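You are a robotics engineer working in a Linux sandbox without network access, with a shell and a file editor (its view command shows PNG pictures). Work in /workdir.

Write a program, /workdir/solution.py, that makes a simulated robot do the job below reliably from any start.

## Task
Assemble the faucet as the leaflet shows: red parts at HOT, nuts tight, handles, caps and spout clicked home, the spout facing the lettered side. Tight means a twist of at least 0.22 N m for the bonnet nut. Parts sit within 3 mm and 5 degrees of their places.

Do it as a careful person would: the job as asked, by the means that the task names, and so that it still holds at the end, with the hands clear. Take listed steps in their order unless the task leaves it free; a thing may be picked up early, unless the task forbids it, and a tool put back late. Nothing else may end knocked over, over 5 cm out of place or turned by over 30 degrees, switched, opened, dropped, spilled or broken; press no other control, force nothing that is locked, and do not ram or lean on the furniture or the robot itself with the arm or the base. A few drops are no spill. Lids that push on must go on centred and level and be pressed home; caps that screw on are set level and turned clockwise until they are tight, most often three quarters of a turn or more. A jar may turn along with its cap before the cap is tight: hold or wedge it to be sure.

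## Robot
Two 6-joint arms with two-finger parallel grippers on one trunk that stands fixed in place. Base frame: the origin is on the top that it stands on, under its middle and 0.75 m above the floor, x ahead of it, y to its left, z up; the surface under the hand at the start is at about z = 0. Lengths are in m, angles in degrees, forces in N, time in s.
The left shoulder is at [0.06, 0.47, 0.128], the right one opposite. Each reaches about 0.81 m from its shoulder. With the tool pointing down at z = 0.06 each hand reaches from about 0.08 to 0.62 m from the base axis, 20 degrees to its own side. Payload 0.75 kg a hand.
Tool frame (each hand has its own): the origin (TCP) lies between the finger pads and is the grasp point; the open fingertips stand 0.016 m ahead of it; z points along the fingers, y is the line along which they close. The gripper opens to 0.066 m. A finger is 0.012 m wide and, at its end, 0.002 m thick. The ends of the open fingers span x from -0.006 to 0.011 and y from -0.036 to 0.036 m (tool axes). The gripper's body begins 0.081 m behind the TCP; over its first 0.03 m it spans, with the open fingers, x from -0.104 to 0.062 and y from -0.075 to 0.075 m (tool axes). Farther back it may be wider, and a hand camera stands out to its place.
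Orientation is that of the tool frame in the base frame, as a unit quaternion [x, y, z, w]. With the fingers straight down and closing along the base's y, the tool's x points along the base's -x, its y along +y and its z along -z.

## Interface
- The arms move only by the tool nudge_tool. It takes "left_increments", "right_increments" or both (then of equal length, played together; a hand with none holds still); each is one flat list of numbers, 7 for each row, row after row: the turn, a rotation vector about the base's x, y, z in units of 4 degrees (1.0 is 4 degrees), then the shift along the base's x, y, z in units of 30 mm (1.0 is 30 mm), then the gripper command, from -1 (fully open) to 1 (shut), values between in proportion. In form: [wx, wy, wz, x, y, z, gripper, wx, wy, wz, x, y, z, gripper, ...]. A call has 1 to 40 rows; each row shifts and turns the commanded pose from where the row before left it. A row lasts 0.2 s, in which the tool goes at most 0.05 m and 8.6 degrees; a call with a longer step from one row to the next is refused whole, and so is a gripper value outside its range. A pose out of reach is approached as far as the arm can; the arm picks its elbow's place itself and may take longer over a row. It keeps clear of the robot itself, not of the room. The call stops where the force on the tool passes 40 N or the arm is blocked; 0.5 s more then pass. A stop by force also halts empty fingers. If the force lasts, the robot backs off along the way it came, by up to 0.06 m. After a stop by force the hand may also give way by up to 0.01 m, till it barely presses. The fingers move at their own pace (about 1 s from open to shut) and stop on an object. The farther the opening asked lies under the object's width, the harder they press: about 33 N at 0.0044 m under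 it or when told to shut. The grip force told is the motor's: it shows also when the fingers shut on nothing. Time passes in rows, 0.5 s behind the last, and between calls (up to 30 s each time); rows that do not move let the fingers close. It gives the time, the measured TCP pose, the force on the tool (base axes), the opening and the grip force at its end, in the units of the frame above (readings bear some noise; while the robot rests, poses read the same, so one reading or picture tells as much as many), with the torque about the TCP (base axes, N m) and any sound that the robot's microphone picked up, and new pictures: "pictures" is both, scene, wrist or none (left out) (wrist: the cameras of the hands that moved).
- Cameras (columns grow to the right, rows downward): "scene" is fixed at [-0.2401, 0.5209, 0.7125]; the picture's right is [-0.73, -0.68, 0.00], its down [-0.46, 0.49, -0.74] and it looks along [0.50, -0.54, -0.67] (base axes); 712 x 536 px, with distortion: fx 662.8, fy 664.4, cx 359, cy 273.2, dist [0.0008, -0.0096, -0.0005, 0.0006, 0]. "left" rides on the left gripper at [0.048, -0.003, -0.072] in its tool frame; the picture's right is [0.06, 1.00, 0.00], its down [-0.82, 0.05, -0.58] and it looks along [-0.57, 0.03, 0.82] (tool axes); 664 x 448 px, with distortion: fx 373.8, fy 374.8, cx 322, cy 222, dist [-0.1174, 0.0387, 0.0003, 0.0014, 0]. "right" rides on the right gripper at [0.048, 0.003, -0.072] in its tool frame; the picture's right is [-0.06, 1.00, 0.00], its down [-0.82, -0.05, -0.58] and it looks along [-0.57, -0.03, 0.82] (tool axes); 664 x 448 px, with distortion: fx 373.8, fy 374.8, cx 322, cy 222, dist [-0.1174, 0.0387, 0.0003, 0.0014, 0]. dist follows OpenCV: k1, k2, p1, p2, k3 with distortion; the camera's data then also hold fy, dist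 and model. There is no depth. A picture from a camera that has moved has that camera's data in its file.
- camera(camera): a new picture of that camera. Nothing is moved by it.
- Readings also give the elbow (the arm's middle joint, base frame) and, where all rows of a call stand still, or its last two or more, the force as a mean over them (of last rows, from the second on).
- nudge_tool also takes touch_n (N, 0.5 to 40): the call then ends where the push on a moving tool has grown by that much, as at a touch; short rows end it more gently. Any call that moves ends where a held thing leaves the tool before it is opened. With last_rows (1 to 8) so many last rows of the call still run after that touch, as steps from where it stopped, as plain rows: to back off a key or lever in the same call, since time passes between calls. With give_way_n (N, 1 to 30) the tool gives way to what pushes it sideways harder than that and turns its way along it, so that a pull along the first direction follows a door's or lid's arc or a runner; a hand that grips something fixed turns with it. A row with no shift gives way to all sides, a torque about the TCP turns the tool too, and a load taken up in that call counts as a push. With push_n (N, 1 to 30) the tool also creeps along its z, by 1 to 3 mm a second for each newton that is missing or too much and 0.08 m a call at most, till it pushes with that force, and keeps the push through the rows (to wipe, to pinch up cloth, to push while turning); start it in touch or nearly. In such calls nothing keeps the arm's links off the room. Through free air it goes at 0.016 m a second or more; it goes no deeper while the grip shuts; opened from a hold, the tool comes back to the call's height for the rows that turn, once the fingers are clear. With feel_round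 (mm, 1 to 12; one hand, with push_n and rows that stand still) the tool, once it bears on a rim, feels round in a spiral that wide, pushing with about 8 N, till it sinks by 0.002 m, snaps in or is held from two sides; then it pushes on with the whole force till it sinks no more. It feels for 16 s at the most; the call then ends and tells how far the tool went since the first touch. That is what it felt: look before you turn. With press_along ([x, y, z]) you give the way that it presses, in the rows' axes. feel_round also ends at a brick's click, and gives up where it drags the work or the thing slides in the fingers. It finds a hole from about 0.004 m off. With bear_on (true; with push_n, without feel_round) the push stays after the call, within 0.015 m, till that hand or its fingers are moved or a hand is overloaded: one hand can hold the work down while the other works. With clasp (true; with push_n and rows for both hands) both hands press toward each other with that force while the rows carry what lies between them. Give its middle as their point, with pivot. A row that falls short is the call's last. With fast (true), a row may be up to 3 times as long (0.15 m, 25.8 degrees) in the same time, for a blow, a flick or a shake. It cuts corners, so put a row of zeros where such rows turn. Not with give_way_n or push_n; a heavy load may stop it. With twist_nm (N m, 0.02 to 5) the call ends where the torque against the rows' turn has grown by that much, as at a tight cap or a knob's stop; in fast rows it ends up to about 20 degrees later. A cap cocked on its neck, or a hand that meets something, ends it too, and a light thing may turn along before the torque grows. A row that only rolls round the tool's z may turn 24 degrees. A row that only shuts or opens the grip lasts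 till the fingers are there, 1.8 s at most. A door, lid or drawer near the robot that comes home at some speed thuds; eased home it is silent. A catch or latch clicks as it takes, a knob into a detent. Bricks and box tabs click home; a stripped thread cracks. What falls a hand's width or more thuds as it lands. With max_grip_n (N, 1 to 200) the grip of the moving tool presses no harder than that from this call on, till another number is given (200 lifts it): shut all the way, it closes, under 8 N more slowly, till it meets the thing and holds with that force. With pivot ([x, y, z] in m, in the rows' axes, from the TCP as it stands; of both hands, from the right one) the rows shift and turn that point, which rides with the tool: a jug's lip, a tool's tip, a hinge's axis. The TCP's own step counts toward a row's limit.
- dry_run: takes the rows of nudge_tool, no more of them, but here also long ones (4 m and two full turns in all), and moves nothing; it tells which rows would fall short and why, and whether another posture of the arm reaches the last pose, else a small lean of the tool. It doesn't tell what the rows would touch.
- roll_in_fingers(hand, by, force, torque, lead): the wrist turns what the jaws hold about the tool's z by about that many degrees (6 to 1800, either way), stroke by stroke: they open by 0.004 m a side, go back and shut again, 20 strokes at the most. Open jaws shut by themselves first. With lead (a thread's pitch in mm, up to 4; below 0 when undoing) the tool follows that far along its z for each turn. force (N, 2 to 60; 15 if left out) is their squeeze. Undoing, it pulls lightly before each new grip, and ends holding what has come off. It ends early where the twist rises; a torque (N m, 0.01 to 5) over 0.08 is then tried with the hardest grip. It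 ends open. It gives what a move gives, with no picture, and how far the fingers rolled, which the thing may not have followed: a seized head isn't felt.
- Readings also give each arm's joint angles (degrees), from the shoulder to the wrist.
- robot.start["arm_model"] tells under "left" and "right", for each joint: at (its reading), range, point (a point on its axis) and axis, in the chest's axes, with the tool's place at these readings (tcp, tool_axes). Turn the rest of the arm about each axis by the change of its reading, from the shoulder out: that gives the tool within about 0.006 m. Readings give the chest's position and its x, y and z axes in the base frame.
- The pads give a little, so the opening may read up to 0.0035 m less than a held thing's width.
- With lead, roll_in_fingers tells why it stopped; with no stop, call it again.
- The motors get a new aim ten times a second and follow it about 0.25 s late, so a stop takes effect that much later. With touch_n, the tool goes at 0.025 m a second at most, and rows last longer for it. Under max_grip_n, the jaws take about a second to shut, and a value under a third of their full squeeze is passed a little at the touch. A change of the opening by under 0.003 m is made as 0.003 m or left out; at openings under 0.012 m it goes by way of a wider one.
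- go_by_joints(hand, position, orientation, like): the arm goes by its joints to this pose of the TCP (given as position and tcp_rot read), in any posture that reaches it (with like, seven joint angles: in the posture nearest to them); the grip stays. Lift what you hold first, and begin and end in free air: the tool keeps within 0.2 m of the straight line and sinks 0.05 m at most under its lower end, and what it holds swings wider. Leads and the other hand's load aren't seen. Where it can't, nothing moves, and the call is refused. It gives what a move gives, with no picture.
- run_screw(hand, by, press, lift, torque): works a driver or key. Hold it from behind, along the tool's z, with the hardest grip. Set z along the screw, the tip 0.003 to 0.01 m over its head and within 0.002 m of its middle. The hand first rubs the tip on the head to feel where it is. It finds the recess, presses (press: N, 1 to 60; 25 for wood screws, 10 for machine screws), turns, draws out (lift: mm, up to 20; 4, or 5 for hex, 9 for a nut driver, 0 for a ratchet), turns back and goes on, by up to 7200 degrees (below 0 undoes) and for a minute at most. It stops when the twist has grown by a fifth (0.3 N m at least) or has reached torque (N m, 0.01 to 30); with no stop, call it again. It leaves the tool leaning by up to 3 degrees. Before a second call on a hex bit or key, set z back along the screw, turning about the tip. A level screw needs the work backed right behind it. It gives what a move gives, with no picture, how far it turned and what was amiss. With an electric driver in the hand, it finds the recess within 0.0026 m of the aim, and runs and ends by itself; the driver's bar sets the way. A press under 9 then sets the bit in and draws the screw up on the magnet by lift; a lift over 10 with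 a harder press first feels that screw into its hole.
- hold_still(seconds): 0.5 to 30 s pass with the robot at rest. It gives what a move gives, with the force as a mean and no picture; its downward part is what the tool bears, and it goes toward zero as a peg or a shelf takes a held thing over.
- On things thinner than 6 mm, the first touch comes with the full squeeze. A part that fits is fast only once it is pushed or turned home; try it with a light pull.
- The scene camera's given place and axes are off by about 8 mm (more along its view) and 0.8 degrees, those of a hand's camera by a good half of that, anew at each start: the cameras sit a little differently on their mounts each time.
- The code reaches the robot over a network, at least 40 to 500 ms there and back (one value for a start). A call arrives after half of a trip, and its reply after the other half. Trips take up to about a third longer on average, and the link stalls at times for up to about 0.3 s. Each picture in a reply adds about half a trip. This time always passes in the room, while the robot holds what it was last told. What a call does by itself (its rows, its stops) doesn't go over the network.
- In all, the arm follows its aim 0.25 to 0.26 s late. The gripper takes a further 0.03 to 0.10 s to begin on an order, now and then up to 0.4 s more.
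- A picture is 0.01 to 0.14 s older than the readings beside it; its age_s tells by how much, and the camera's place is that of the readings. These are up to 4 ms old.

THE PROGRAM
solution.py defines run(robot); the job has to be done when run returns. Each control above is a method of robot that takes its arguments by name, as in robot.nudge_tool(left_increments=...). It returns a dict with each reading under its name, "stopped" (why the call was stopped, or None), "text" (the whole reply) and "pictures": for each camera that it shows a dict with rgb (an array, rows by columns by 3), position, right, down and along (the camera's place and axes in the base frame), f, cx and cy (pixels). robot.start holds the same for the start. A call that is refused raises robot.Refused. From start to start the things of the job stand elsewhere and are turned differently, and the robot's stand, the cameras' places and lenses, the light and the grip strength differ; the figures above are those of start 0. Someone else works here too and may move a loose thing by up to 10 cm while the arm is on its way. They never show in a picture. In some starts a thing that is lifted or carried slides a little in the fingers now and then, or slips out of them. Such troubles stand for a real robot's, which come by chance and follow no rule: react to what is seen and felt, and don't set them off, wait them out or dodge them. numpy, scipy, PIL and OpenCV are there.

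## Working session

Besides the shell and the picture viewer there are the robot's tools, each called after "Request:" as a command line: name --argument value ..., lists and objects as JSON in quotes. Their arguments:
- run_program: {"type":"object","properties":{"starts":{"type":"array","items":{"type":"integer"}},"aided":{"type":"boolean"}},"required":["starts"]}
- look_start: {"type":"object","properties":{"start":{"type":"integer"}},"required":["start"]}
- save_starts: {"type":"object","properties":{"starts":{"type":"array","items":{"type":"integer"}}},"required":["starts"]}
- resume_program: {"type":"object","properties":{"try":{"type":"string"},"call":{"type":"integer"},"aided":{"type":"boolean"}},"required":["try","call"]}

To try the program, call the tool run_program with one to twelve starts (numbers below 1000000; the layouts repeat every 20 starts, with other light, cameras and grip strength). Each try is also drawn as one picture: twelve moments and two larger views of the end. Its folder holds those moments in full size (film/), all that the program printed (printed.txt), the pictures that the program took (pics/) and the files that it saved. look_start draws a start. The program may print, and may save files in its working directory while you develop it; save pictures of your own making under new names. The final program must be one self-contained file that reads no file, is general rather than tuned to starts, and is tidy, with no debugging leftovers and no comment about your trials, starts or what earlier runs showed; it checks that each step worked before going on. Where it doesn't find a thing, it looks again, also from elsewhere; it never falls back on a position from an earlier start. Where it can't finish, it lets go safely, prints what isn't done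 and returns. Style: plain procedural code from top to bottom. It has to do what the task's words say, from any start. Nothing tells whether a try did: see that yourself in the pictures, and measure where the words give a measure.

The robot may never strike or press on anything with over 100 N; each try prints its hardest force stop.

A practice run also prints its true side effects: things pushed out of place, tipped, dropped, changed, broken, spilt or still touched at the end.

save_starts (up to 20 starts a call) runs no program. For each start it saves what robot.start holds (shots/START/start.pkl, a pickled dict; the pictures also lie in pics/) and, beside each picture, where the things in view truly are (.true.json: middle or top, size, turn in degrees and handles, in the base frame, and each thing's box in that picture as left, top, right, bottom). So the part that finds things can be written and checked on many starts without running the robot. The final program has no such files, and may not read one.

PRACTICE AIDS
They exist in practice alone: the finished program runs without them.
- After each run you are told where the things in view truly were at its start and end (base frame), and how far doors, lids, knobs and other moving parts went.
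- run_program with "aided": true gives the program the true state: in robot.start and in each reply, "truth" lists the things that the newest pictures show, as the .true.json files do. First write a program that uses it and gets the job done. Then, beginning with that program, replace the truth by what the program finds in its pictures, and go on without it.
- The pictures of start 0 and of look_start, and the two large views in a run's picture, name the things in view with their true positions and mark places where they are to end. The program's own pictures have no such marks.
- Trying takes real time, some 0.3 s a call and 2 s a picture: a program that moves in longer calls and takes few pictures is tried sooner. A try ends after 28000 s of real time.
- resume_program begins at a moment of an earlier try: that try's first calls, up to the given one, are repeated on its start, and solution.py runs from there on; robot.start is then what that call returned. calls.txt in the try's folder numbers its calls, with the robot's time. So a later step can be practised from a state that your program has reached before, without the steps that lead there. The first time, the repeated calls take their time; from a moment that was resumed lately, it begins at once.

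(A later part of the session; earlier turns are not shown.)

Request:
run_program --starts '[200,201,202,203,204,205,206,207,208,209,210,211]' --aided true

```text
start 200: the program ran to its end; ended at 269 s after 114 calls; force stops 0; side effects: none; picture: runs/042_start200/film.png
truly, at the start (base frame, m): faucet body middle [0.26, -0.02, 0.04], turned -90.0 degrees; hot valve middle [0.354, 0.219, 0.035], turned -69.0 degrees; bell cover middle [0.415, 0.171, 0.026], turned -165.0 degrees; cold valve middle [0.185, 0.178, 0.035], turned 103.0 degrees; bell cover middle [0.158, 0.317, 0.024], turned -9.0 degrees; spout sleeve middle [0.206, -0.391, 0.02], turned -84.0 degrees; bonnet nut middle [0.279, 0.159, 0.016], turned 32.0 degrees; cross handle middle [0.268, -0.214, 0.021], turned 102.0 degrees; hot index cap middle [0.174, -0.305, 0.015], turned -168.0 degrees; bonnet nut middle [0.285, 0.235, 0.016], turned -23.0 degrees; cross handle middle [0.319, -0.381, 0.021], turned -112.0 degrees; cold index cap middle [0.15, -0.238, 0.007], turned 45.0 degrees; gooseneck spout middle [0.388, -0.277, 0.104], turned 1.0 degrees; faucet valve board middle [0.295, 0.27, 0.004], turned -90.0 degrees; faucet leaflet middle [0.564, -0.023, 0.133], turned -90.0 degrees; faucet trim board middle [0.298, -0.304, 0.015], turned -89.0 degrees
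truly, at the end (base frame, m): faucet body middle [0.26, -0.02, 0.04], turned -90.0 degrees; hot valve middle [0.354, 0.219, 0.035], turned -69.0 degrees; bell cover middle [0.415, 0.171, 0.026], turned -165.0 degrees; cold valve middle [0.185, 0.178, 0.035], turned 103.0 degrees; bell cover middle [0.372, 0.34, 0.026], turned 12.0 degrees; spout sleeve middle [0.206, -0.391, 0.02], turned -84.0 degrees; bonnet nut middle [0.279, 0.159, 0.016], turned 32.0 degrees; cross handle middle [0.268, -0.214, 0.021], turned 102.0 degrees; hot index cap middle [0.174, -0.305, 0.015], turned -168.0 degrees; bonnet nut middle [0.285, 0.235, 0.016], turned -23.0 degrees; cross handle middle [0.319, -0.381, 0.021], turned -112.0 degrees; cold index cap middle [0.15, -0.238, 0.007], turned 45.0 degrees; gooseneck spout middle [0.388, -0.277, 0.104], turned 1.0 degrees; faucet trim board middle [0.298, -0.304, 0.015], turned -89.0 degrees; faucet valve board middle [0.295, 0.27, 0.004], turned -90.0 degrees; salt mill middle [0.64, -0.55, 0.09], turned -90.0 degrees

start 201: the program ran to its end; ended at 927 s after 403 calls; force stops 0; side effects: none; picture: runs/042_start201/film.png
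truly, at the start (base frame, m): faucet body middle [0.31, -0.07, 0.04], turned -90.0 degrees; hot valve middle [0.453, 0.306, 0.035], turned 9.0 degrees; bell cover middle [0.47, 0.237, 0.026], turned -138.0 degrees; cold valve middle [0.422, 0.052, 0.01], turned 2.0 degrees; bell cover middle [0.269, 0.139, 0.026], turned -176.0 degrees; spout sleeve middle [0.224, -0.45, 0.02], turned -1.0 degrees; bonnet nut middle [0.365, 0.204, 0.016], turned -24.0 degrees; cross handle middle [0.361, -0.294, 0.021], turned -97.0 degrees; hot index cap middle [0.231, -0.378, 0.015], turned -86.0 degrees; bonnet nut middle [0.321, 0.289, 0.016], turned -7.0 degrees; cross handle middle [0.327, -0.44, 0.021], turned 83.0 degrees; cold index cap middle [0.277, -0.278, 0.015], turned -97.0 degrees; gooseneck spout middle [0.444, -0.35, 0.104], turned -7.0 degrees; faucet valve board middle [0.345, 0.224, 0.004], turned -90.0 degrees; faucet trim board middle [0.352, -0.363, 0.015], turned -97.0 degrees; faucet leaflet middle [0.621, -0.035, 0.133], turned -91.0 degrees
truly, at the end (base frame, m): faucet body middle [0.31, -0.07, 0.04], turned -90.0 degrees; hot valve middle [0.453, 0.306, 0.035], turned 9.0 degrees; bell cover middle [0.47, 0.237, 0.026], turned -138.0 degrees; cold valve middle [0.422, 0.052, 0.01], turned 2.0 degrees; bell cover middle [0.269, 0.139, 0.026], turned -176.0 degrees; spout sleeve middle [0.192, -0.046, 0.012], turned -168.0 degrees; bonnet nut middle [0.365, 0.204, 0.016], turned -24.0 degrees; cross handle middle [0.361, -0.294, 0.021], turned -97.0 degrees; hot index cap middle [0.231, -0.378, 0.015], turned -86.0 degrees; bonnet nut middle [0.321, 0.289, 0.016], turned -7.0 degrees; cross handle middle [0.327, -0.44, 0.021], turned 83.0 degrees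; cold index cap middle [0.277, -0.278, 0.015], turned -97.0 degrees; gooseneck spout middle [0.444, -0.35, 0.104], turned -7.0 degrees; faucet trim board middle [0.352, -0.363, 0.015], turned -97.0 degrees; faucet valve board middle [0.345, 0.224, 0.004], turned -90.0 degrees; checked towel middle [0.641, 0.404, 0.019], its own corners [[0.602, 0.506, 0.001], [0.548, 0.411, 0.001], [0.719, 0.351, 0.01], [0.722, 0.385, 0.001]], 22% lying open

start 202: the program ran to its end; ended at 380 s after 174 calls; force stops 0; side effects: none; picture: runs/042_start202/film.png
truly, at the start (base frame, m): faucet body middle [0.31, -0.07, 0.04], turned -90.0 degrees; hot valve middle [0.425, 0.242, 0.035], turned -157.0 degrees; bell cover middle [0.221, 0.191, 0.026], turned -163.0 degrees; cold valve middle [0.362, 0.225, 0.035], turned 146.0 degrees; bell cover middle [0.256, 0.281, 0.026], turned 7.0 degrees; spout sleeve middle [0.221, -0.33, 0.017], turned 49.0 degrees; bonnet nut middle [0.355, 0.128, 0.016], turned -19.0 degrees; cross handle middle [0.351, -0.303, 0.021], turned 174.0 degrees; hot index cap middle [0.277, -0.334, 0.015], turned -92.0 degrees; bonnet nut middle [0.328, 0.297, 0.016], turned 18.0 degrees; cross handle middle [0.362, -0.438, 0.021], turned -45.0 degrees; cold index cap middle [0.238, -0.252, 0.015], turned 41.0 degrees; gooseneck spout middle [0.452, -0.331, 0.104], turned -2.0 degrees; faucet valve board middle [0.344, 0.229, 0.004], turned -83.0 degrees; faucet leaflet middle [0.617, -0.045, 0.133], turned -91.0 degrees; faucet trim board middle [0.362, -0.352, 0.015], turned -92.0 degrees
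truly, at the end (base frame, m): faucet body middle [0.311, -0.07, 0.04], turned -89.0 degrees; hot valve middle [0.425, 0.242, 0.035], turned -157.0 degrees; bell cover middle [0.221, 0.191, 0.026], turned -163.0 degrees; cold valve middle [0.362, 0.225, 0.035], turned 146.0 degrees; bell cover middle [0.256, 0.281, 0.026], turned 7.0 degrees; spout sleeve middle [0.221, -0.33, 0.017], turned 49.0 degrees; bonnet nut middle [0.355, 0.128, 0.016], turned -19.0 degrees; cross handle middle [0.351, -0.303, 0.021], turned 174.0 degrees; hot index cap middle [0.148, -0.102, 0.007], turned 81.0 degrees; bonnet nut middle [0.328, 0.297, 0.016], turned 18.0 degrees; cross handle middle [0.362, -0.438, 0.021], turned -45.0 degrees; cold index cap middle [0.147, -0.221, 0.007], turned 45.0 degrees; gooseneck spout middle [0.452, -0.331, 0.104], turned -2.0 degrees; faucet trim board middle [0.362, -0.352, 0.015], turned -92.0 degrees; faucet valve board middle [0.344, 0.229, 0.004], turned -83.0 degrees; checked towel middle [0.641, 0.404, 0.019], its own corners [[0.602, 0.506, 0.001], [0.548, 0.411, 0.001], [0.719, 0.351, 0.01], [0.722, 0.385, 0.001]], 22% lying open

start 203: the program ran to its end; ended at 498 s after 222 calls; force stops 0; side effects: none; picture: runs/042_start203/film.png
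truly, at the start (base frame, m): faucet body middle [0.31, -0.07, 0.04], turned -90.0 degrees; hot valve middle [0.502, 0.258, 0.01], turned -85.0 degrees; bell cover middle [0.284, 0.311, 0.026], turned 87.0 degrees; cold valve middle [0.282, 0.113, 0.035], turned 105.0 degrees; bell cover middle [0.433, 0.12, 0.026], turned -78.0 degrees; spout sleeve middle [0.3, -0.475, 0.02], turned -70.0 degrees; bonnet nut middle [0.346, 0.121, 0.016], turned 141.0 degrees; cross handle middle [0.335, -0.302, 0.021], turned 116.0 degrees; hot index cap middle [0.198, -0.341, 0.007], turned -135.0 degrees; bonnet nut middle [0.332, 0.235, 0.016], turned -85.0 degrees; cross handle middle [0.354, -0.407, 0.021], turned 2.0 degrees; cold index cap middle [0.196, -0.246, 0.007], turned -136.0 degrees; gooseneck spout middle [0.448, -0.333, 0.104], turned 0.0 degrees; faucet valve board middle [0.332, 0.23, 0.004], turned -85.0 degrees; faucet trim board middle [0.358, -0.357, 0.015], turned -90.0 degrees; faucet leaflet middle [0.625, -0.048, 0.133], turned -92.0 degrees
truly, at the end (base frame, m): faucet body middle [0.31, -0.07, 0.04], turned -90.0 degrees; hot valve middle [0.202, 0.045, 0.027], turned 109.0 degrees; bell cover middle [0.284, 0.311, 0.026], turned 87.0 degrees; cold valve middle [0.282, 0.113, 0.035], turned 105.0 degrees; bell cover middle [0.409, 0.258, 0.026], turned -63.0 degrees; spout sleeve middle [0.3, -0.475, 0.02], turned -70.0 degrees; bonnet nut middle [0.447, 0.458, 0.008], turned -171.0 degrees; cross handle middle [0.335, -0.302, 0.021], turned 116.0 degrees; hot index cap middle [0.198, -0.341, 0.007], turned -135.0 degrees; bonnet nut middle [0.332, 0.235, 0.016], turned -85.0 degrees; cross handle middle [0.354, -0.407, 0.021], turned 2.0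 degrees; cold index cap middle [0.196, -0.246, 0.007], turned -136.0 degrees; gooseneck spout middle [0.448, -0.333, 0.104], turned 0.0 degrees; faucet trim board middle [0.358, -0.357, 0.015], turned -90.0 degrees; faucet valve board middle [0.332, 0.23, 0.004], turned -85.0 degrees; checked towel middle [0.641, 0.404, 0.019], its own corners [[0.602, 0.506, 0.001], [0.548, 0.411, 0.001], [0.719, 0.351, 0.01], [0.722, 0.385, 0.001]], 22% lying open

start 204: the program ran to its end; ended at 441 s after 183 calls; force stops 0; side effects: none; picture: runs/042_start204/film.png
truly, at the start (base frame, m): faucet body middle [0.324, -0.067, 0.04], turned -84.0 degrees; hot valve middle [0.365, 0.147, 0.035], turned 60.0 degrees; bell cover middle [0.43, 0.15, 0.026], turned -90.0 degrees; cold valve middle [0.466, 0.209, 0.035], turned -62.0 degrees; bell cover middle [0.408, 0.22, 0.026], turned -166.0 degrees; spout sleeve middle [0.219, -0.385, 0.018], turned 110.0 degrees; bonnet nut middle [0.312, 0.228, 0.016], turned 49.0 degrees; cross handle middle [0.311, -0.302, 0.021], turned -12.0 degrees; hot index cap middle [0.273, -0.382, 0.015], turned -83.0 degrees; bonnet nut middle [0.297, 0.32, 0.016], turned -74.0 degrees; cross handle middle [0.382, -0.387, 0.021], turned 79.0 degrees; cold index cap middle [0.213, -0.327, 0.011], turned -101.0 degrees; gooseneck spout middle [0.446, -0.352, 0.104], turned 7.0 degrees; faucet valve board middle [0.345, 0.22, 0.004], turned -90.0 degrees; faucet leaflet middle [0.615, -0.07, 0.133], turned -90.0 degrees; faucet trim board middle [0.36, -0.387, 0.015], turned -83.0 degrees
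truly, at the end (base frame, m): faucet body middle [0.324, -0.067, 0.04], turned -84.0 degrees; hot valve middle [0.213, 0.038, 0.027], turned 54.0 degrees; bell cover middle [0.43, 0.15, 0.026], turned -90.0 degrees; cold valve middle [0.466, 0.209, 0.035], turned -62.0 degrees; bell cover middle [0.408, 0.22, 0.026], turned -166.0 degrees; spout sleeve middle [0.219, -0.385, 0.018], turned 110.0 degrees; bonnet nut middle [0.312, 0.228, 0.016], turned 49.0 degrees; cross handle middle [0.311, -0.302, 0.021], turned -12.0 degrees; hot index cap middle [0.273, -0.382, 0.015], turned -83.0 degrees; bonnet nut middle [0.297, 0.32, 0.016], turned -74.0 degrees; cross handle middle [0.382, -0.387, 0.021], turned 79.0 degrees; cold index cap middle [0.213, -0.327, 0.011], turned -101.0 degrees; gooseneck spout middle [0.446, -0.352, 0.104], turned 7.0 degrees; faucet trim board middle [0.36, -0.387, 0.015], turned -83.0 degrees; faucet valve board middle [0.345, 0.22, 0.004], turned -90.0 degrees; checked towel middle [0.641, 0.404, 0.019], its own corners [[0.602, 0.506, 0.001], [0.549, 0.411, 0.001], [0.719, 0.351, 0.01], [0.722, 0.385, 0.001]], 22% lying open

start 205: the program ran to its end; ended at 344 s after 146 calls; force stops 0; side effects: none; picture: runs/042_start205/film.png
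truly, at the start (base frame, m): faucet body middle [0.275, -0.112, 0.04], turned -96.0 degrees; hot valve middle [0.243, 0.173, 0.035], turned -20.0 degrees; cold valve middle [0.371, 0.074, 0.035], turned 42.0 degrees; bell cover middle [0.412, 0.156, 0.026], turned -178.0 degrees; spout sleeve middle [0.225, -0.532, 0.02], turned 3.0 degrees; bonnet nut middle [0.317, 0.199, 0.016], turned -42.0 degrees; cross handle middle [0.28, -0.355, 0.021], turned 162.0 degrees; hot index cap middle [0.199, -0.411, 0.015], turned -5.0 degrees; bonnet nut middle [0.23, 0.256, 0.016], turned 49.0 degrees; cross handle middle [0.296, -0.439, 0.021], turned -91.0 degrees; cold index cap middle [0.199, -0.359, 0.015], turned -128.0 degrees; gooseneck spout middle [0.387, -0.391, 0.104], turned -1.0 degrees; faucet valve board middle [0.285, 0.188, 0.004], turned -96.0 degrees; faucet leaflet middle [0.559, 0.004, 0.133], turned -87.0 degrees; faucet trim board middle [0.296, -0.414, 0.015], turned -91.0 degrees
truly, at the end (base frame, m): faucet body middle [0.275, -0.112, 0.04], turned -96.0 degrees; hot valve middle [0.243, 0.173, 0.035], turned -20.0 degrees; bell cover middle [0.416, 0.291, 0.023], turned -177.0 degrees; cold valve middle [0.371, 0.074, 0.035], turned 42.0 degrees; bell cover middle [0.412, 0.156, 0.026], turned -178.0 degrees; spout sleeve middle [0.225, -0.532, 0.02], turned 3.0 degrees; bonnet nut middle [0.317, 0.199, 0.016], turned -42.0 degrees; cross handle middle [0.28, -0.355, 0.021], turned 162.0 degrees; hot index cap middle [0.199, -0.411, 0.015], turned -5.0 degrees; bonnet nut middle [0.146, -0.101, 0.008], turned -138.0 degrees; cross handle middle [0.296, -0.439, 0.021], turned -91.0 degrees; cold index cap middle [0.199, -0.359, 0.015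], turned -128.0 degrees; gooseneck spout middle [0.387, -0.391, 0.104], turned -1.0 degrees; faucet trim board middle [0.296, -0.414, 0.015], turned -91.0 degrees; faucet valve board middle [0.285, 0.188, 0.004], turned -96.0 degrees; checked towel middle [0.591, 0.354, 0.019], its own corners [[0.552, 0.456, 0.001], [0.498, 0.361, 0.001], [0.669, 0.301, 0.009], [0.67, 0.336, 0.001]], 22% lying open

start 206: the program ran to its end; ended at 1748 s after 651 calls; force stops 0; side effects: none; picture: runs/042_start206/film.png
truly, at the start (base frame, m): faucet body middle [0.321, 0.036, 0.04], turned -89.0 degrees; hot valve middle [0.329, 0.414, 0.035], turned 99.0 degrees; bell cover middle [0.439, 0.446, 0.026], turned -114.0 degrees; cold valve middle [0.416, 0.331, 0.035], turned -164.0 degrees; bell cover middle [0.245, 0.389, 0.026], turned -49.0 degrees; spout sleeve middle [0.289, -0.39, 0.02], turned 112.0 degrees; bonnet nut middle [0.309, 0.236, 0.016], turned 91.0 degrees; cross handle middle [0.356, -0.216, 0.021], turned -93.0 degrees; hot index cap middle [0.196, -0.225, 0.007], turned -20.0 degrees; bonnet nut middle [0.333, 0.291, 0.016], turned 83.0 degrees; cross handle middle [0.352, -0.311, 0.021], turned -93.0 degrees; cold index cap middle [0.284, -0.206, 0.015], turned 131.0 degrees; gooseneck spout middle [0.444, -0.266, 0.104], turned -3.0 degrees; faucet valve board middle [0.344, 0.33, 0.004], turned -88.0 degrees; faucet trim board middle [0.353, -0.286, 0.015], turned -93.0 degrees; faucet leaflet middle [0.601, 0.031, 0.133], turned -90.0 degrees
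truly, at the end (base frame, m): faucet body middle [0.321, 0.036, 0.04], turned -89.0 degrees; hot valve middle [0.329, 0.414, 0.035], turned 99.0 degrees; bell cover middle [0.439, 0.446, 0.026], turned -114.0 degrees; cold valve middle [0.416, 0.331, 0.035], turned -164.0 degrees; bell cover middle [0.245, 0.389, 0.026], turned -49.0 degrees; spout sleeve middle [0.289, -0.39, 0.02], turned 112.0 degrees; bonnet nut middle [0.309, 0.236, 0.016], turned 91.0 degrees; cross handle middle [0.325, -0.273, 0.022], turned 12.0 degrees; hot index cap middle [0.196, -0.225, 0.007], turned -20.0 degrees; bonnet nut middle [0.333, 0.291, 0.016], turned 83.0 degrees; cross handle middle [0.352, -0.311, 0.021], turned -93.0 degrees; cold index cap middle [0.284, -0.206, 0.015], turned 131.0 degrees; gooseneck spout middle [0.444, -0.266, 0.104], turned -3.0 degrees; faucet valve board middle [0.344, 0.33, 0.004], turned -88.0 degrees; faucet trim board middle [0.353, -0.286, 0.015], turned -93.0 degrees; faucet leaflet middle [0.601, 0.031, 0.133], turned -90.0 degrees

start 207: the program ran to its end; ended at 341 s after 140 calls; force stops 0; side effects: none; picture: runs/042_start207/film.png
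truly, at the start (base frame, m): faucet body middle [0.31, 0.03, 0.04], turned -90.0 degrees; hot valve middle [0.254, 0.346, 0.035], turned 33.0 degrees; bell cover middle [0.432, 0.217, 0.026], turned -159.0 degrees; cold valve middle [0.406, 0.287, 0.035], turned -41.0 degrees; bell cover middle [0.339, 0.432, 0.026], turned -82.0 degrees; spout sleeve middle [0.205, -0.375, 0.018], turned 77.0 degrees; bonnet nut middle [0.352, 0.292, 0.016], turned 126.0 degrees; cross handle middle [0.33, -0.19, 0.021], turned 77.0 degrees; hot index cap middle [0.269, -0.232, 0.015], turned 101.0 degrees; bonnet nut middle [0.354, 0.359, 0.016], turned -113.0 degrees; cross handle middle [0.338, -0.292, 0.021], turned -90.0 degrees; cold index cap middle [0.209, -0.161, 0.015], turned 90.0 degrees; gooseneck spout middle [0.427, -0.242, 0.104], turned 0.0 degrees; faucet valve board middle [0.334, 0.341, 0.004], turned -104.0 degrees; faucet leaflet middle [0.616, 0.129, 0.133], turned -92.0 degrees; faucet trim board middle [0.338, -0.267, 0.015], turned -90.0 degrees
truly, at the end (base frame, m): faucet body middle [0.31, 0.03, 0.04], turned -90.0 degrees; hot valve middle [0.254, 0.346, 0.035], turned 33.0 degrees; bell cover middle [0.432, 0.217, 0.026], turned -159.0 degrees; cold valve middle [0.406, 0.287, 0.035], turned -41.0 degrees; bell cover middle [0.339, 0.432, 0.026], turned -82.0 degrees; spout sleeve middle [0.205, -0.375, 0.018], turned 77.0 degrees; bonnet nut middle [0.352, 0.292, 0.016], turned 126.0 degrees; cross handle middle [0.205, 0.125, 0.013], turned -180.0 degrees; hot index cap middle [0.269, -0.232, 0.015], turned 101.0 degrees; bonnet nut middle [0.354, 0.359, 0.016], turned -113.0 degrees; cross handle middle [0.338, -0.292, 0.021], turned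 -90.0 degrees; cold index cap middle [0.209, -0.161, 0.015], turned 90.0 degrees; gooseneck spout middle [0.427, -0.242, 0.104], turned 0.0 degrees; faucet valve board middle [0.334, 0.341, 0.004], turned -104.0 degrees; faucet trim board middle [0.338, -0.267, 0.015], turned -90.0 degrees; faucet leaflet middle [0.616, 0.129, 0.133], turned -92.0 degrees

start 208: the program ran to its end; ended at 358 s after 165 calls; force stops 0; side effects: none; picture: runs/042_start208/film.png
truly, at the start (base frame, m): faucet body middle [0.31, -0.07, 0.04], turned -90.0 degrees; hot valve middle [0.328, 0.277, 0.035], turned -10.0 degrees; bell cover middle [0.267, 0.263, 0.026], turned 41.0 degrees; cold valve middle [0.415, 0.298, 0.035], turned -112.0 degrees; bell cover middle [0.245, 0.177, 0.026], turned 87.0 degrees; spout sleeve middle [0.23, -0.483, 0.017], turned -177.0 degrees; bonnet nut middle [0.365, 0.129, 0.016], turned 107.0 degrees; cross handle middle [0.299, -0.275, 0.021], turned 148.0 degrees; hot index cap middle [0.275, -0.389, 0.015], turned 95.0 degrees; bonnet nut middle [0.356, 0.201, 0.016], turned 25.0 degrees; cross handle middle [0.365, -0.479, 0.021], turned 12.0 degrees; cold index cap middle [0.232, -0.302, 0.012], turned 83.0 degrees; gooseneck spout middle [0.456, -0.352, 0.104], turned -3.0 degrees; faucet valve board middle [0.345, 0.22, 0.004], turned -90.0 degrees; faucet leaflet middle [0.614, -0.122, 0.133], turned -90.0 degrees; faucet trim board middle [0.365, -0.372, 0.015], turned -93.0 degrees
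truly, at the end (base frame, m): faucet body middle [0.31, -0.07, 0.04], turned -90.0 degrees; hot valve middle [0.328, 0.277, 0.035], turned -10.0 degrees; bell cover middle [0.446, 0.415, 0.018], turned -16.0 degrees; cold valve middle [0.415, 0.298, 0.035], turned -112.0 degrees; bell cover middle [0.245, 0.177, 0.026], turned 87.0 degrees; spout sleeve middle [0.23, -0.483, 0.017], turned -177.0 degrees; bonnet nut middle [0.365, 0.129, 0.016], turned 107.0 degrees; cross handle middle [0.299, -0.275, 0.021], turned 148.0 degrees; hot index cap middle [0.275, -0.389, 0.015], turned 95.0 degrees; bonnet nut middle [0.356, 0.201, 0.016], turned 25.0 degrees; cross handle middle [0.365, -0.479, 0.021], turned 12.0 degrees; cold index cap middle [0.232, -0.302, 0.012], turned 83.0 degrees; gooseneck spout middle [0.456, -0.352, 0.104], turned -3.0 degrees; faucet trim board middle [0.365, -0.372, 0.015], turned -93.0 degrees; faucet valve board middle [0.345, 0.22, 0.004], turned -90.0 degrees; faucet leaflet middle [0.614, -0.122, 0.133], turned -90.0 degrees

start 209: the program ran to its end; ended at 528 s after 214 calls; force stops 0; side effects: none; picture: runs/042_start209/film.png
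truly, at the start (base frame, m): faucet body middle [0.31, -0.07, 0.04], turned -90.0 degrees; hot valve middle [0.37, 0.246, 0.035], turned -177.0 degrees; bell cover middle [0.455, 0.123, 0.026], turned 77.0 degrees; cold valve middle [0.392, 0.178, 0.035], turned 152.0 degrees; spout sleeve middle [0.273, -0.458, 0.02], turned -45.0 degrees; bonnet nut middle [0.304, 0.179, 0.016], turned 173.0 degrees; cross handle middle [0.298, -0.275, 0.021], turned -42.0 degrees; hot index cap middle [0.259, -0.343, 0.015], turned -94.0 degrees; bonnet nut middle [0.358, 0.335, 0.016], turned -144.0 degrees; cross handle middle [0.354, -0.443, 0.021], turned 155.0 degrees; cold index cap middle [0.19, -0.251, 0.007], turned -168.0 degrees; gooseneck spout middle [0.434, -0.347, 0.104], turned -4.0 degrees; faucet valve board middle [0.345, 0.22, 0.004], turned -90.0 degrees; faucet leaflet middle [0.612, -0.103, 0.133], turned -87.0 degrees; faucet trim board middle [0.343, -0.365, 0.015], turned -94.0 degrees
truly, at the end (base frame, m): faucet body middle [0.31, -0.07, 0.04], turned -90.0 degrees; bell cover middle [0.455, 0.123, 0.026], turned 77.0 degrees; cold valve middle [0.392, 0.178, 0.035], turned 152.0 degrees; bell cover middle [0.205, 0.276, 0.024], turned 98.0 degrees; spout sleeve middle [0.273, -0.458, 0.02], turned -45.0 degrees; bonnet nut middle [0.304, 0.179, 0.016], turned 173.0 degrees; cross handle middle [0.298, -0.275, 0.021], turned -42.0 degrees; hot index cap middle [0.259, -0.343, 0.015], turned -94.0 degrees; cross handle middle [0.152, 0.02, 0.013], turned -89.0 degrees; cold index cap middle [0.19, -0.251, 0.007], turned -168.0 degrees; gooseneck spout middle [0.434, -0.347, 0.104], turned -4.0 degrees; faucet trim board middle [0.343, -0.365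, 0.015], turned -94.0 degrees; faucet valve board middle [0.345, 0.22, 0.004], turned -90.0 degrees; checked towel middle [0.641, 0.404, 0.019], its own corners [[0.602, 0.506, 0.001], [0.548, 0.411, 0.001], [0.719, 0.351, 0.01], [0.722, 0.385, 0.001]], 22% lying open; faucet leaflet middle [0.612, -0.103, 0.133], turned -87.0 degrees

start 210: the program ran to its end; ended at 480 s after 218 calls; force stops 0; side effects: none; picture: runs/042_start210/film.png
truly, at the start (base frame, m): faucet body middle [0.31, -0.07, 0.04], turned -90.0 degrees; hot valve middle [0.389, 0.213, 0.035], turned -128.0 degrees; bell cover middle [0.29, 0.121, 0.026], turned -79.0 degrees; cold valve middle [0.52, 0.193, 0.01], turned 94.0 degrees; bell cover middle [0.394, 0.301, 0.026], turned 49.0 degrees; bonnet nut middle [0.355, 0.109, 0.016], turned 76.0 degrees; cross handle middle [0.373, -0.283, 0.021], turned -5.0 degrees; hot index cap middle [0.269, -0.379, 0.015], turned -88.0 degrees; bonnet nut middle [0.29, 0.212, 0.016], turned 105.0 degrees; cross handle middle [0.348, -0.472, 0.021], turned 7.0 degrees; cold index cap middle [0.222, -0.281, 0.015], turned 28.0 degrees; gooseneck spout middle [0.439, -0.328, 0.104], turned 2.0 degrees; faucet valve board middle [0.342, 0.208, 0.004], turned -89.0 degrees; faucet leaflet middle [0.602, -0.162, 0.133], turned -89.0 degrees; faucet trim board middle [0.35, -0.356, 0.015], turned -88.0 degrees
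truly, at the end (base frame, m): faucet body middle [0.31, -0.07, 0.04], turned -90.0 degrees; hot valve middle [0.389, 0.213, 0.035], turned -128.0 degrees; bell cover middle [0.29, 0.121, 0.026], turned -79.0 degrees; cold valve middle [0.52, 0.193, 0.01], turned 94.0 degrees; bell cover middle [0.394, 0.301, 0.026], turned 49.0 degrees; spout sleeve middle [0.243, -0.452, 0.02], turned -140.0 degrees; bonnet nut middle [0.355, 0.109, 0.016], turned 76.0 degrees; cross handle middle [0.373, -0.283, 0.021], turned -5.0 degrees; hot index cap middle [0.269, -0.379, 0.015], turned -88.0 degrees; bonnet nut middle [0.287, 0.239, 0.016], turned 97.0 degrees; cross handle middle [0.348, -0.472, 0.021], turned 7.0 degrees; cold index cap middle [0.222, -0.281, 0.015], turned 28.0 degrees; gooseneck spout middle [0.439, -0.328, 0.104], turned 2.0 degrees; faucet trim board middle [0.35, -0.356, 0.015], turned -88.0 degrees; faucet valve board middle [0.342, 0.208, 0.004], turned -89.0 degrees; faucet leaflet middle [0.602, -0.162, 0.133], turned -89.0 degrees

start 211: the program ran to its end; ended at 738 s after 244 calls; force stops 0; side effects: none; picture: runs/042_start211/film.png
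truly, at the start (base frame, m): faucet body middle [0.31, -0.12, 0.04], turned -90.0 degrees; hot valve middle [0.338, 0.035, 0.028], turned -156.0 degrees; bell cover middle [0.408, 0.073, 0.026], turned 83.0 degrees; cold valve middle [0.238, 0.243, 0.035], turned 144.0 degrees; bell cover middle [0.239, 0.074, 0.026], turned -145.0 degrees; spout sleeve middle [0.205, -0.528, 0.017], turned 176.0 degrees; bonnet nut middle [0.313, 0.105, 0.016], turned -8.0 degrees; cross handle middle [0.366, -0.36, 0.021], turned 89.0 degrees; hot index cap middle [0.3, -0.416, 0.015], turned 179.0 degrees; bonnet nut middle [0.342, 0.244, 0.016], turned 153.0 degrees; cross handle middle [0.358, -0.483, 0.021], turned -77.0 degrees; cold index cap middle [0.225, -0.335, 0.015], turned 135.0 degrees; gooseneck spout middle [0.435, -0.385, 0.104], turned 0.0 degrees; faucet valve board middle [0.338, 0.174, 0.004], turned -87.0 degrees; faucet leaflet middle [0.614, -0.048, 0.133], turned -91.0 degrees; faucet trim board middle [0.345, -0.41, 0.015], turned -90.0 degrees
truly, at the end (base frame, m): faucet body middle [0.31, -0.12, 0.04], turned -90.0 degrees; hot valve middle [0.338, 0.035, 0.028], turned -156.0 degrees; bell cover middle [0.408, 0.073, 0.026], turned 83.0 degrees; cold valve middle [0.238, 0.243, 0.035], turned 144.0 degrees; bell cover middle [0.239, 0.074, 0.026], turned -145.0 degrees; spout sleeve middle [0.205, -0.528, 0.017], turned 175.0 degrees; bonnet nut middle [0.313, 0.105, 0.016], turned -8.0 degrees; cross handle middle [0.366, -0.36, 0.021], turned 89.0 degrees; hot index cap middle [0.3, -0.416, 0.015], turned 179.0 degrees; bonnet nut middle [0.342, 0.244, 0.016], turned 153.0 degrees; cross handle middle [0.358, -0.483, 0.021], turned -77.0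 degrees; cold index cap middle [0.224, -0.335, 0.015], turned 135.0 degrees; gooseneck spout middle [0.264, -0.119, 0.155], turned -91.0 degrees; faucet trim board middle [0.345, -0.41, 0.015], turned -90.0 degrees; faucet valve board middle [0.338, 0.174, 0.004], turned -87.0 degrees; checked towel middle [0.641, 0.354, 0.019], its own corners [[0.602, 0.456, 0.001], [0.548, 0.361, 0.001], [0.719, 0.301, 0.01], [0.722, 0.335, 0.001]], 22% lying open
```

```bash
cd /workdir; for d in runs/042_*; do echo "== $d"; grep -E "SCENARIO|TROUBLE|TOPPLE|SHOVE|RAKE|rak|\] R |FETCHED|FLAT|END|PLAN|Error|RESULT" $d/dev.txt | cut -c1-190 | head -40; done
```

```text
== runs/042_start200
[55 t120] SCENARIO bell ('near',)
[57 t154] TOPPLE bell left 2.8 0 [159.  31.   0.]
[79 t196] SHOVE 5.6 20
[79 t196] RAKE bell left [128.  33.   6.] 15 [0.03 0.   0.  ]
[85 t209] raking [-0.12 -1.12 15.54  0.24  0.12  0.06] F[-0.3  1.4 -1. ] M[-0.08  0.    0.04] w0.0 g23.9
[86 t211] raked [-4.74 -1.07  4.96 -0.02  0.61 -0.24] F[-5.4  3.8  8. ] M[-0.08 -0.01  0.03] w0.0 g24.3
[87 t213] R near None
[95 t231] PLAN bell hot left 7.0 tilt 0 at [179.  34.   1.] to None
[107 t252] FETCHED TRUTH d[ 0.4  0.9 -0.9] tilt 0 vs 0
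[113 t267] R None
[114 t269] END
== runs/042_start201
[55 t116] SCENARIO sleeve ('90', '180')
[57 t149] TOPPLE sleeve right 7.9 90 [142. -92.  22.]
[78 t186] R 90 None
[86 t205] TOPPLE sleeve right 16.4 140 [145. 105.  31.]
[102 t233] R 180 None
[110 t255] PLAN sleeve middle right 33.9 tilt 37 at [158.  90.  25.] to [150.  88.  21.]
[115 t271] TROUBLE the sleeve is not where it was refit < approach < fetch < bring < attempt
[123 t291] PLAN sleeve middle right 34.8 tilt 36 at [157.  89.  24.] to [150.  88.  21.]
[128 t308] TROUBLE the sleeve is not where it was refit < approach < fetch < bring < attempt
[174 t412] PLAN sleeve middle left 9.6 tilt 23 at [158.  87.  14.] to None
[178 t424] TROUBLE the sleeve is not where it was refit < approach < fetch < bring < attempt
[340 t787] PLAN sleeve middle left 35.9 tilt 40 at [158.  89.  24.] to [150. 172.  21.]
[362 t838] PLAN sleeve middle left 19.8 tilt 38 at [150. 172.  21.] to [ 150. -100.    0.]
[366 t850] PLAN sleeve middle left 23.6 tilt 35 at [139. 175.  21.] to [ 150. -100.    0.]
[385 t884] PLAN sleeve middle right 2.5 tilt 10 at [ 150. -100.    0.] to None
[396 t912] FETCHED TRUTH d[ 0.2 -0.2 -1. ] tilt 0 vs 3
[402 t922] R None
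[403 t927] END
== runs/042_start202
[55 t118] SCENARIO cap ('near',)
[57 t152] TOPPLE cap right 2.5 0 [ 227. -158.    0.]
[80 t192] SHOVE 2.6 19
[80 t192] RAKE red cap right [ 211. -158.    6.] 21 [0.02 0.   0.  ]
[85 t202] raking [ 0.63  1.12  0.55  0.28 -0.44  0.2 ] F[-0.9  1.1  1.6] M[-0.07  0.01 -0.04] w0.0 g21.2
[86 t204] raked [-1.05  0.93 -0.27  0.09  0.25  0.46] F[-1.5 -2.6  0.6] M[ 0.06 -0.01  0.02] w0.0 g21.3
[87 t206] R near None
[95 t220] PLAN red cap hot right 14.9 tilt 23 at [ 248. -158.    2.] to [192.   0.   0.]
[99 t230] RAKE red cap right [ 246. -142.    5.] 30 [-0.   -0.06  0.  ]
[104 t243] raking [-1.31  0.59  0.48  0.27  0.14  0.16] F[-0.5  1.4  2. ] M[-0.04 -0.05 -0.04] w0.0 g15.7
[105 t247] raked [-3.36  6.88  2.52  0.82 -0.13  1.36] F[-5.7  8.4  2.5] M[-0.01  0.08 -0.02] w0.0 g16.4
[106 t249] TROUBLE no hand can take the red cap as it lies next_move < fetch < bring < attempt
[114 t262] PLAN red cap hot right 14.9 tilt 21 at [ 251. -210.    3.] to [192.   0.   0.]
[118 t271] PLAN blue cap hot right 0.0 tilt 0 at [ 241. -250.    8.] to [ 150. -220.    0.]
[136 t301] RAKE red cap right [ 244. -194.   13.] 15 [ 0.02 -0.06  0.  ]
[142 t314] raking [-0.32  0.09  1.57  0.14  0.1   0.17] F[0.  0.8 1. ] M[-0.05  0.02 -0.01] w0.0 g17.7
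[143 t318] raked [-0.83  1.16 -0.67  0.17 -0.3  -0.09] F[ 2.3  3.6 -0.3] M[-0.08  0.04 -0.02] w0.0 g18.0
[144 t320] TROUBLE no hand can take the red cap as it lies next_move < fetch < bring < attempt
[152 t334] PLAN red cap hot right 18.1 tilt 25 at [ 250. -210.    1.] to None
[167 t360] FETCHED TRUTH d[-3.6  0.5 -0.5] tilt 0 vs 3
[173 t376] R None
[174 t380] END
== runs/042_start203
[55 t122] SCENARIO valve ('far',)
[57 t156] TOPPLE valve left 9.6 90 [412.  39.  10.]
[79 t198] SHOVE 15.9 35
[79 t198] RAKE red valve right [428.  19.   6.] 33 [-0.04 -0.    0.  ]
[84 t215] raking [-0.59 -0.14 -0.04 -0.06  0.27  0.21] F[-0.2 -0.4  1.6] M[0.   0.06 0.07] w0.0 g21.1
[85 t219] raked [ 0.77 -0.35  0.75  0.23 -0.17  0.01] F[ 4.7  4.2 -1.1] M[-0.05  0.07  0.02] w0.0 g21.3
[86 t220] R far None
[94 t239] RAKE red valve right [377. -32.   5.] 41 [0.   0.06 0.  ]
[100 t255] raking [ 1.68 -1.87  1.19  0.02 -0.22  0.14] F[0.1 1.4 1.6] M[-0.04  0.07  0.06] w0.0 g21.4
[101 t260] raked [-0.62  0.91 -0.69  0.04 -0.05 -0.08] F[-5.3 -5.1 -0.2] M[ 0.06 -0.09 -0.08] w0.0 g20.8
[102 t261] TROUBLE no hand can take the red valve as it lies next_move < fetch < bring < attempt
[110 t279] PLAN nut hot left 0.7 tilt 0 at [348. 121.   8.] to [450. 460.   0.]
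[133 t315] PLAN bell hot left 0.7 tilt 10 at [435. 121.   8.] to [410. 260.   8.]
[151 t348] RAKE red valve left [359.  83.   5.] 30 [ 0.06 -0.02  0.  ]
[155 t360] raking [-0.23  2.36 -0.01  0.31  0.53  0.41] F[-0.7  0.   1.6] M[ 0.06  0.08 -0.04] w0.0 g23.7
[156 t364] raked [-0.21 -1.5   1.08 -0.06 -0.36 -0.01] F[-2.9  1.7  0.6] M[-0.03 -0.06  0.05] w0.0 g23.5
[157 t365] TROUBLE no hand can take the red valve as it lies next_move < fetch < bring < attempt
[165 t383] PLAN red valve hot left 32.1 tilt 10 at [436.  61.  12.] to [157. 147.  10.]
[186 t428] PLAN red valve hot left 19.4 tilt 40 at [157. 147.  10.] to [170. 160.   0.]
[205 t465] PLAN red valve hot left 4.4 tilt 15 at [170. 160.   0.] to None
[214 t482] FETCHED TRUTH d[ 0.7 -0.6 -0.7] tilt 1 vs 1
[221 t494] R None
[222 t498] END
== runs/042_start204
[55 t125] SCENARIO valve ('near',)
[57 t157] TOPPLE valve left 19.6 90 [ 212. -185.   10.]
[68 t185] TROUBLE the red valve slipped out of the fingers check_grip < send < play < travel < set_down < carry
[76 t202] TOPPLE valve right 4.3 90 [ 219. -108.   10.]
[98 t244] SHOVE 5.2 35
[98 t244] RAKE red valve right [ 205. -127.    6.] 21 [0.04 0.   0.  ]
[105 t258] raking [ 1.42 -0.07  0.88 -0.12 -0.42 -0.38] F[ 0.4 -0.1  2.1] M[-0.09  0.02 -0.05] w0.0 g25.7
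[106 t261] raked [-2.18 -0.1  -0.77  0.01  0.44  0.23] F[-1.8 -2.2  0.9] M[-0.1   0.   -0.02] w0.0 g25.4
[107 t263] R near None
[115 t280] RAKE red valve right [ 254. -109.    5.] 30 [-0.   -0.06  0.  ]
[120 t296] raking [ 1.48 -0.48 17.39 -0.05 -0.42 -0.2 ] F[-1.9 -1.2  4. ] M[0.   0.04 0.07] w0.0 g25.8
[121 t299] raked [-1.    1.66  0.57  0.35  0.08  0.19] F[0.3 4.  0.8] M[-0.01 -0.01 -0.05] w0.0 g25.3
[122 t301] TROUBLE no hand can take the red valve as it lies next_move < fetch < bring < attempt
[130 t316] RAKE red valve right [ 259. -153.    5.] 30 [-0.   -0.06  0.  ]
[136 t331] raking [ 0.19  4.67  7.59  0.37 -0.28  0.83] F[0.4 1.  4.6] M[-0.04 -0.06  0.02] w0.0 g24.2
[137 t336] raked [ 1.64 -0.92 -0.5  -0.3   0.3  -0.65] F[ 1.   2.6 -1.5] M[-0.08 -0.04  0.  ] w0.0 g24.6
[138 t337] TROUBLE no hand can take the red valve as it lies next_move < fetch < bring < attempt
[146 t354] PLAN red valve hot right 25.5 tilt 26 at [ 263. -223.   10.] to [150. 100.   0.]
[165 t398] PLAN red valve hot left 4.2 tilt 15 at [150. 100.   0.] to None
[176 t425] FETCHED TRUTH d[1.7 0.5 1.3] tilt 1 vs 1
[182 t437] R None
[183 t441] END
== runs/042_start205
[55 t121] SCENARIO nut ('far',)
[57 t155] TOPPLE nut left 11.2 0 [409. -36.   0.]
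[67 t171] TROUBLE the nut slipped out of the fingers check_grip < send < play < glide < take < carry
[75 t192] TOPPLE nut left 11.9 0 [379. -33.   0.]
[107 t251] SHOVE 6.6 34
[107 t251] RAKE nut right [418. -39.   6.] 15 [-0.04  0.    0.  ]
[112 t263] raking [ 2.03  0.85  4.3   0.58 -0.37 -0.02] F[ 0.3 -0.1  2.4] M[-0.06  0.04  0.02] w0.0 g25.0
[113 t267] raked [ 5.57 -0.28  5.77  0.52 -0.65 -0.24] F[8.  4.3 1.5] M[-0.07  0.01 -0.05] w0.0 g25.2
[114 t268] R far None
[129 t305] PLAN nut hot right 11.4 tilt 20 at [360. -35.   1.] to None
[139 t324] FETCHED TRUTH d[-0.4  0.  -0.5] tilt 1 vs 1
[145 t338] R None
[146 t344] END
== runs/042_start206
[55 t113] SCENARIO handle ('100',)
[57 t146] TOPPLE handle right 14.3 100 [ 439. -451.   24.]
[69 t165] TROUBLE the handle slipped out of the fingers check_grip < send < play < travel < set_down < carry
[243 t629] TOPPLE handle right 9.7 100 [159. -91.  24.]
[247 t640] TROUBLE a place is out of the right arm's reach glide < close_on < take < carry < topple < attempt
[247 t640] TOPPLE handle right 2.6 100 [179. -49.  24.]
[251 t653] TROUBLE a place is out of the right arm's reach glide < close_on < take < carry < topple < attempt
[251 t653] TROUBLE no topple carry < topple < attempt
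[251 t653] R 100 no topple
[251 t653] TROUBLE no hand can take the handle as it lies next_move < fetch < bring < attempt
[509 t1358] PLAN handle hot right 32.9 tilt 39 at [293. -75.  67.] to [156.  72.   0.]
[514 t1385] TROUBLE the handle is not where it was refit < approach < fetch < bring < attempt
    hand,place=fetch(kind,col(kind),'middle' if kind=='sleeve' else 'hot'); say('FETCHED',held_truth(hand,S.arm[hand].grip)); put_away(hand)
    if s.n>LIMIT: raise RuntimeError('call limit')
RuntimeError: call limit
== runs/042_start207
[55 t119] SCENARIO handle ('far',)
[57 t153] TOPPLE handle right 4.8 0 [413. -65.   0.]
[80 t194] SHOVE 3.9 17
[80 t194] RAKE handle right [444. -67.   6.] 21 [-0.02  0.    0.  ]
[85 t210] raking [ 0.83  0.16  0.8  -0.03  0.26 -0.05] F[-1.5 -1.2  1.5] M[ 0.05 -0.06 -0.03] w0.0 g24.6
[86 t213] raked [ 5.3   0.13  3.45  0.01 -0.29 -0.44] F[7.4 4.3 0.2] M[-0.04  0.08 -0.01] w0.0 g24.8
[87 t214] R far None
[95 t232] PLAN handle hot right 14.9 tilt 25 at [394. -66.   1.] to [168.  24.   0.]
[99 t247] PLAN handle hot right 15.6 tilt 29 at [394. -66.   0.] to [168.  24.   0.]
[121 t291] PLAN handle hot left 0.6 tilt 10 at [168.  24.   0.] to None
[133 t324] FETCHED TRUTH d[-0.1  0.2 -1.1] tilt 7 vs 1
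[139 t338] R None
[140 t341] END
== runs/042_start208
[55 t121] SCENARIO bell ('90', '180')
[57 t155] TOPPLE bell left 8.0 90 [450. 497.  25.]
[75 t188] R 90 None
[83 t204] TOPPLE bell left 12.8 140 [359. 480.  35.]
[99 t233] R 180 None
[107 t249] PLAN bell hot left 32.3 tilt 45 at [380. 480.  38.] to [358. 468.  25.]
[126 t284] PLAN bell hot left 17.7 tilt 42 at [358. 468.  25.] to [370. 480.   0.]
[148 t322] PLAN bell hot left 2.7 tilt 15 at [370. 480.   0.] to None
[158 t342] FETCHED TRUTH d[ 7.3 -0.3 -1.4] tilt 0 vs 1
[164 t354] R None
[165 t358] END
== runs/042_start209
[55 t128] SCENARIO handle ('100',)
[57 t162] TOPPLE handle right 10.0 100 [ 430. -427.   32.]
[73 t194] R 100 None
[81 t212] PLAN handle hot right 38.0 tilt 41 at [ 429. -478.   30.] to [146. -96.  25.]
[101 t259] PLAN handle hot right 26.4 tilt 28 at [146. -96.  25.] to [132.  36.   0.]
[110 t284] TROUBLE the handle slipped out of the fingers check_grip < send < play < glide < take < fetch
[124 t313] PLAN handle hot right 27.4 tilt 26 at [ 131. -104.   27.] to [132.  36.   0.]
[133 t337] TROUBLE the handle slipped out of the fingers check_grip < send < play < glide < take < fetch
[147 t366] PLAN handle hot left 37.3 tilt 40 at [ 135. -101.   26.] to [144. 100.  25.]
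[166 t414] PLAN handle hot left 26.3 tilt 28 at [144. 100.  25.] to [144.   0.   0.]
[170 t424] PLAN handle hot left 26.8 tilt 32 at [144. 104.  12.] to [144.   0.   0.]
[188 t470] PLAN handle hot left 2.6 tilt 20 at [144.   0.   0.] to None
[192 t480] PLAN handle hot left 2.4 tilt 20 at [152.  13.   0.] to None
[207 t511] FETCHED TRUTH d[ 0.5 -0.2 -0. ] tilt 1 vs 0
[213 t522] R None
[214 t528] END
== runs/042_start210
[55 t109] SCENARIO nut ('90', '180')
[57 t143] TOPPLE nut left 9.7 90 [430. 448.  19.]
[73 t184] R 90 None
[93 t224] TOPPLE nut left 10.5 155 [368. 442.  22.]
[113 t256] R 180 None
[127 t282] PLAN nut hot left 1.5 tilt 8 at [372. 439.   1.] to None
[131 t292] PLAN nut hot left 33.0 tilt 28 at [372. 439.  15.] to [376. 446.  19.]
[135 t305] PLAN nut hot left 2.3 tilt 20 at [373. 440.   1.] to None
[139 t319] PLAN nut hot left 33.2 tilt 36 at [372. 439.  15.] to [376. 446.  19.]
[159 t361] PLAN nut hot left 18.1 tilt 45 at [376. 446.  19.] to [370. 440.   0.]
[181 t403] PLAN nut hot left 2.1 tilt 15 at [370. 440.   0.] to None
[191 t421] FETCHED TRUTH d[ 0.3 -1.1  0.3] tilt 0 vs 1
[193 t429] TROUBLE the nut slipped out of the fingers check_grip < send < play < glide < set_down < put_away
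[201 t446] PLAN nut hot left 2.3 tilt 15 at [194.  68.   2.] to None
[211 t462] FETCHED TRUTH d[0.5 0.2 0.7] tilt 0 vs 1
[217 t477] R None
[218 t480] END
== runs/042_start211
[54 t129] SCENARIO spout ('f',)
[56 t163] PLAN spout middle right 8.5 tilt 8 at [ 429. -336.   10.] to None
[76 t201] FLAT True
[76 t201] R None
[85 t217] PLAN spout middle right 15.3 tilt 50 at [ 467. -216.    5.] to None
[89 t259] TROUBLE the spout is not where it was refit < approach < fetch < mount < attempt
[134 t450] PLAN spout middle right 22.5 tilt 13 at [ 462. -221.   22.] to [ 430. -414.   29.]
[153 t519] PLAN spout middle right 14.3 tilt 46 at [ 430. -414.   29.] to None
[157 t538] PLAN spout middle right 15.6 tilt 47 at [ 429. -416.   29.] to None
[162 t568] PLAN spout middle right 19.5 tilt 41 at [ 429. -415.   29.] to None
[243 t729] RESULT spout middle True 0.2 0.1 -0.8
[243 t729] R None
[244 t738] END
```

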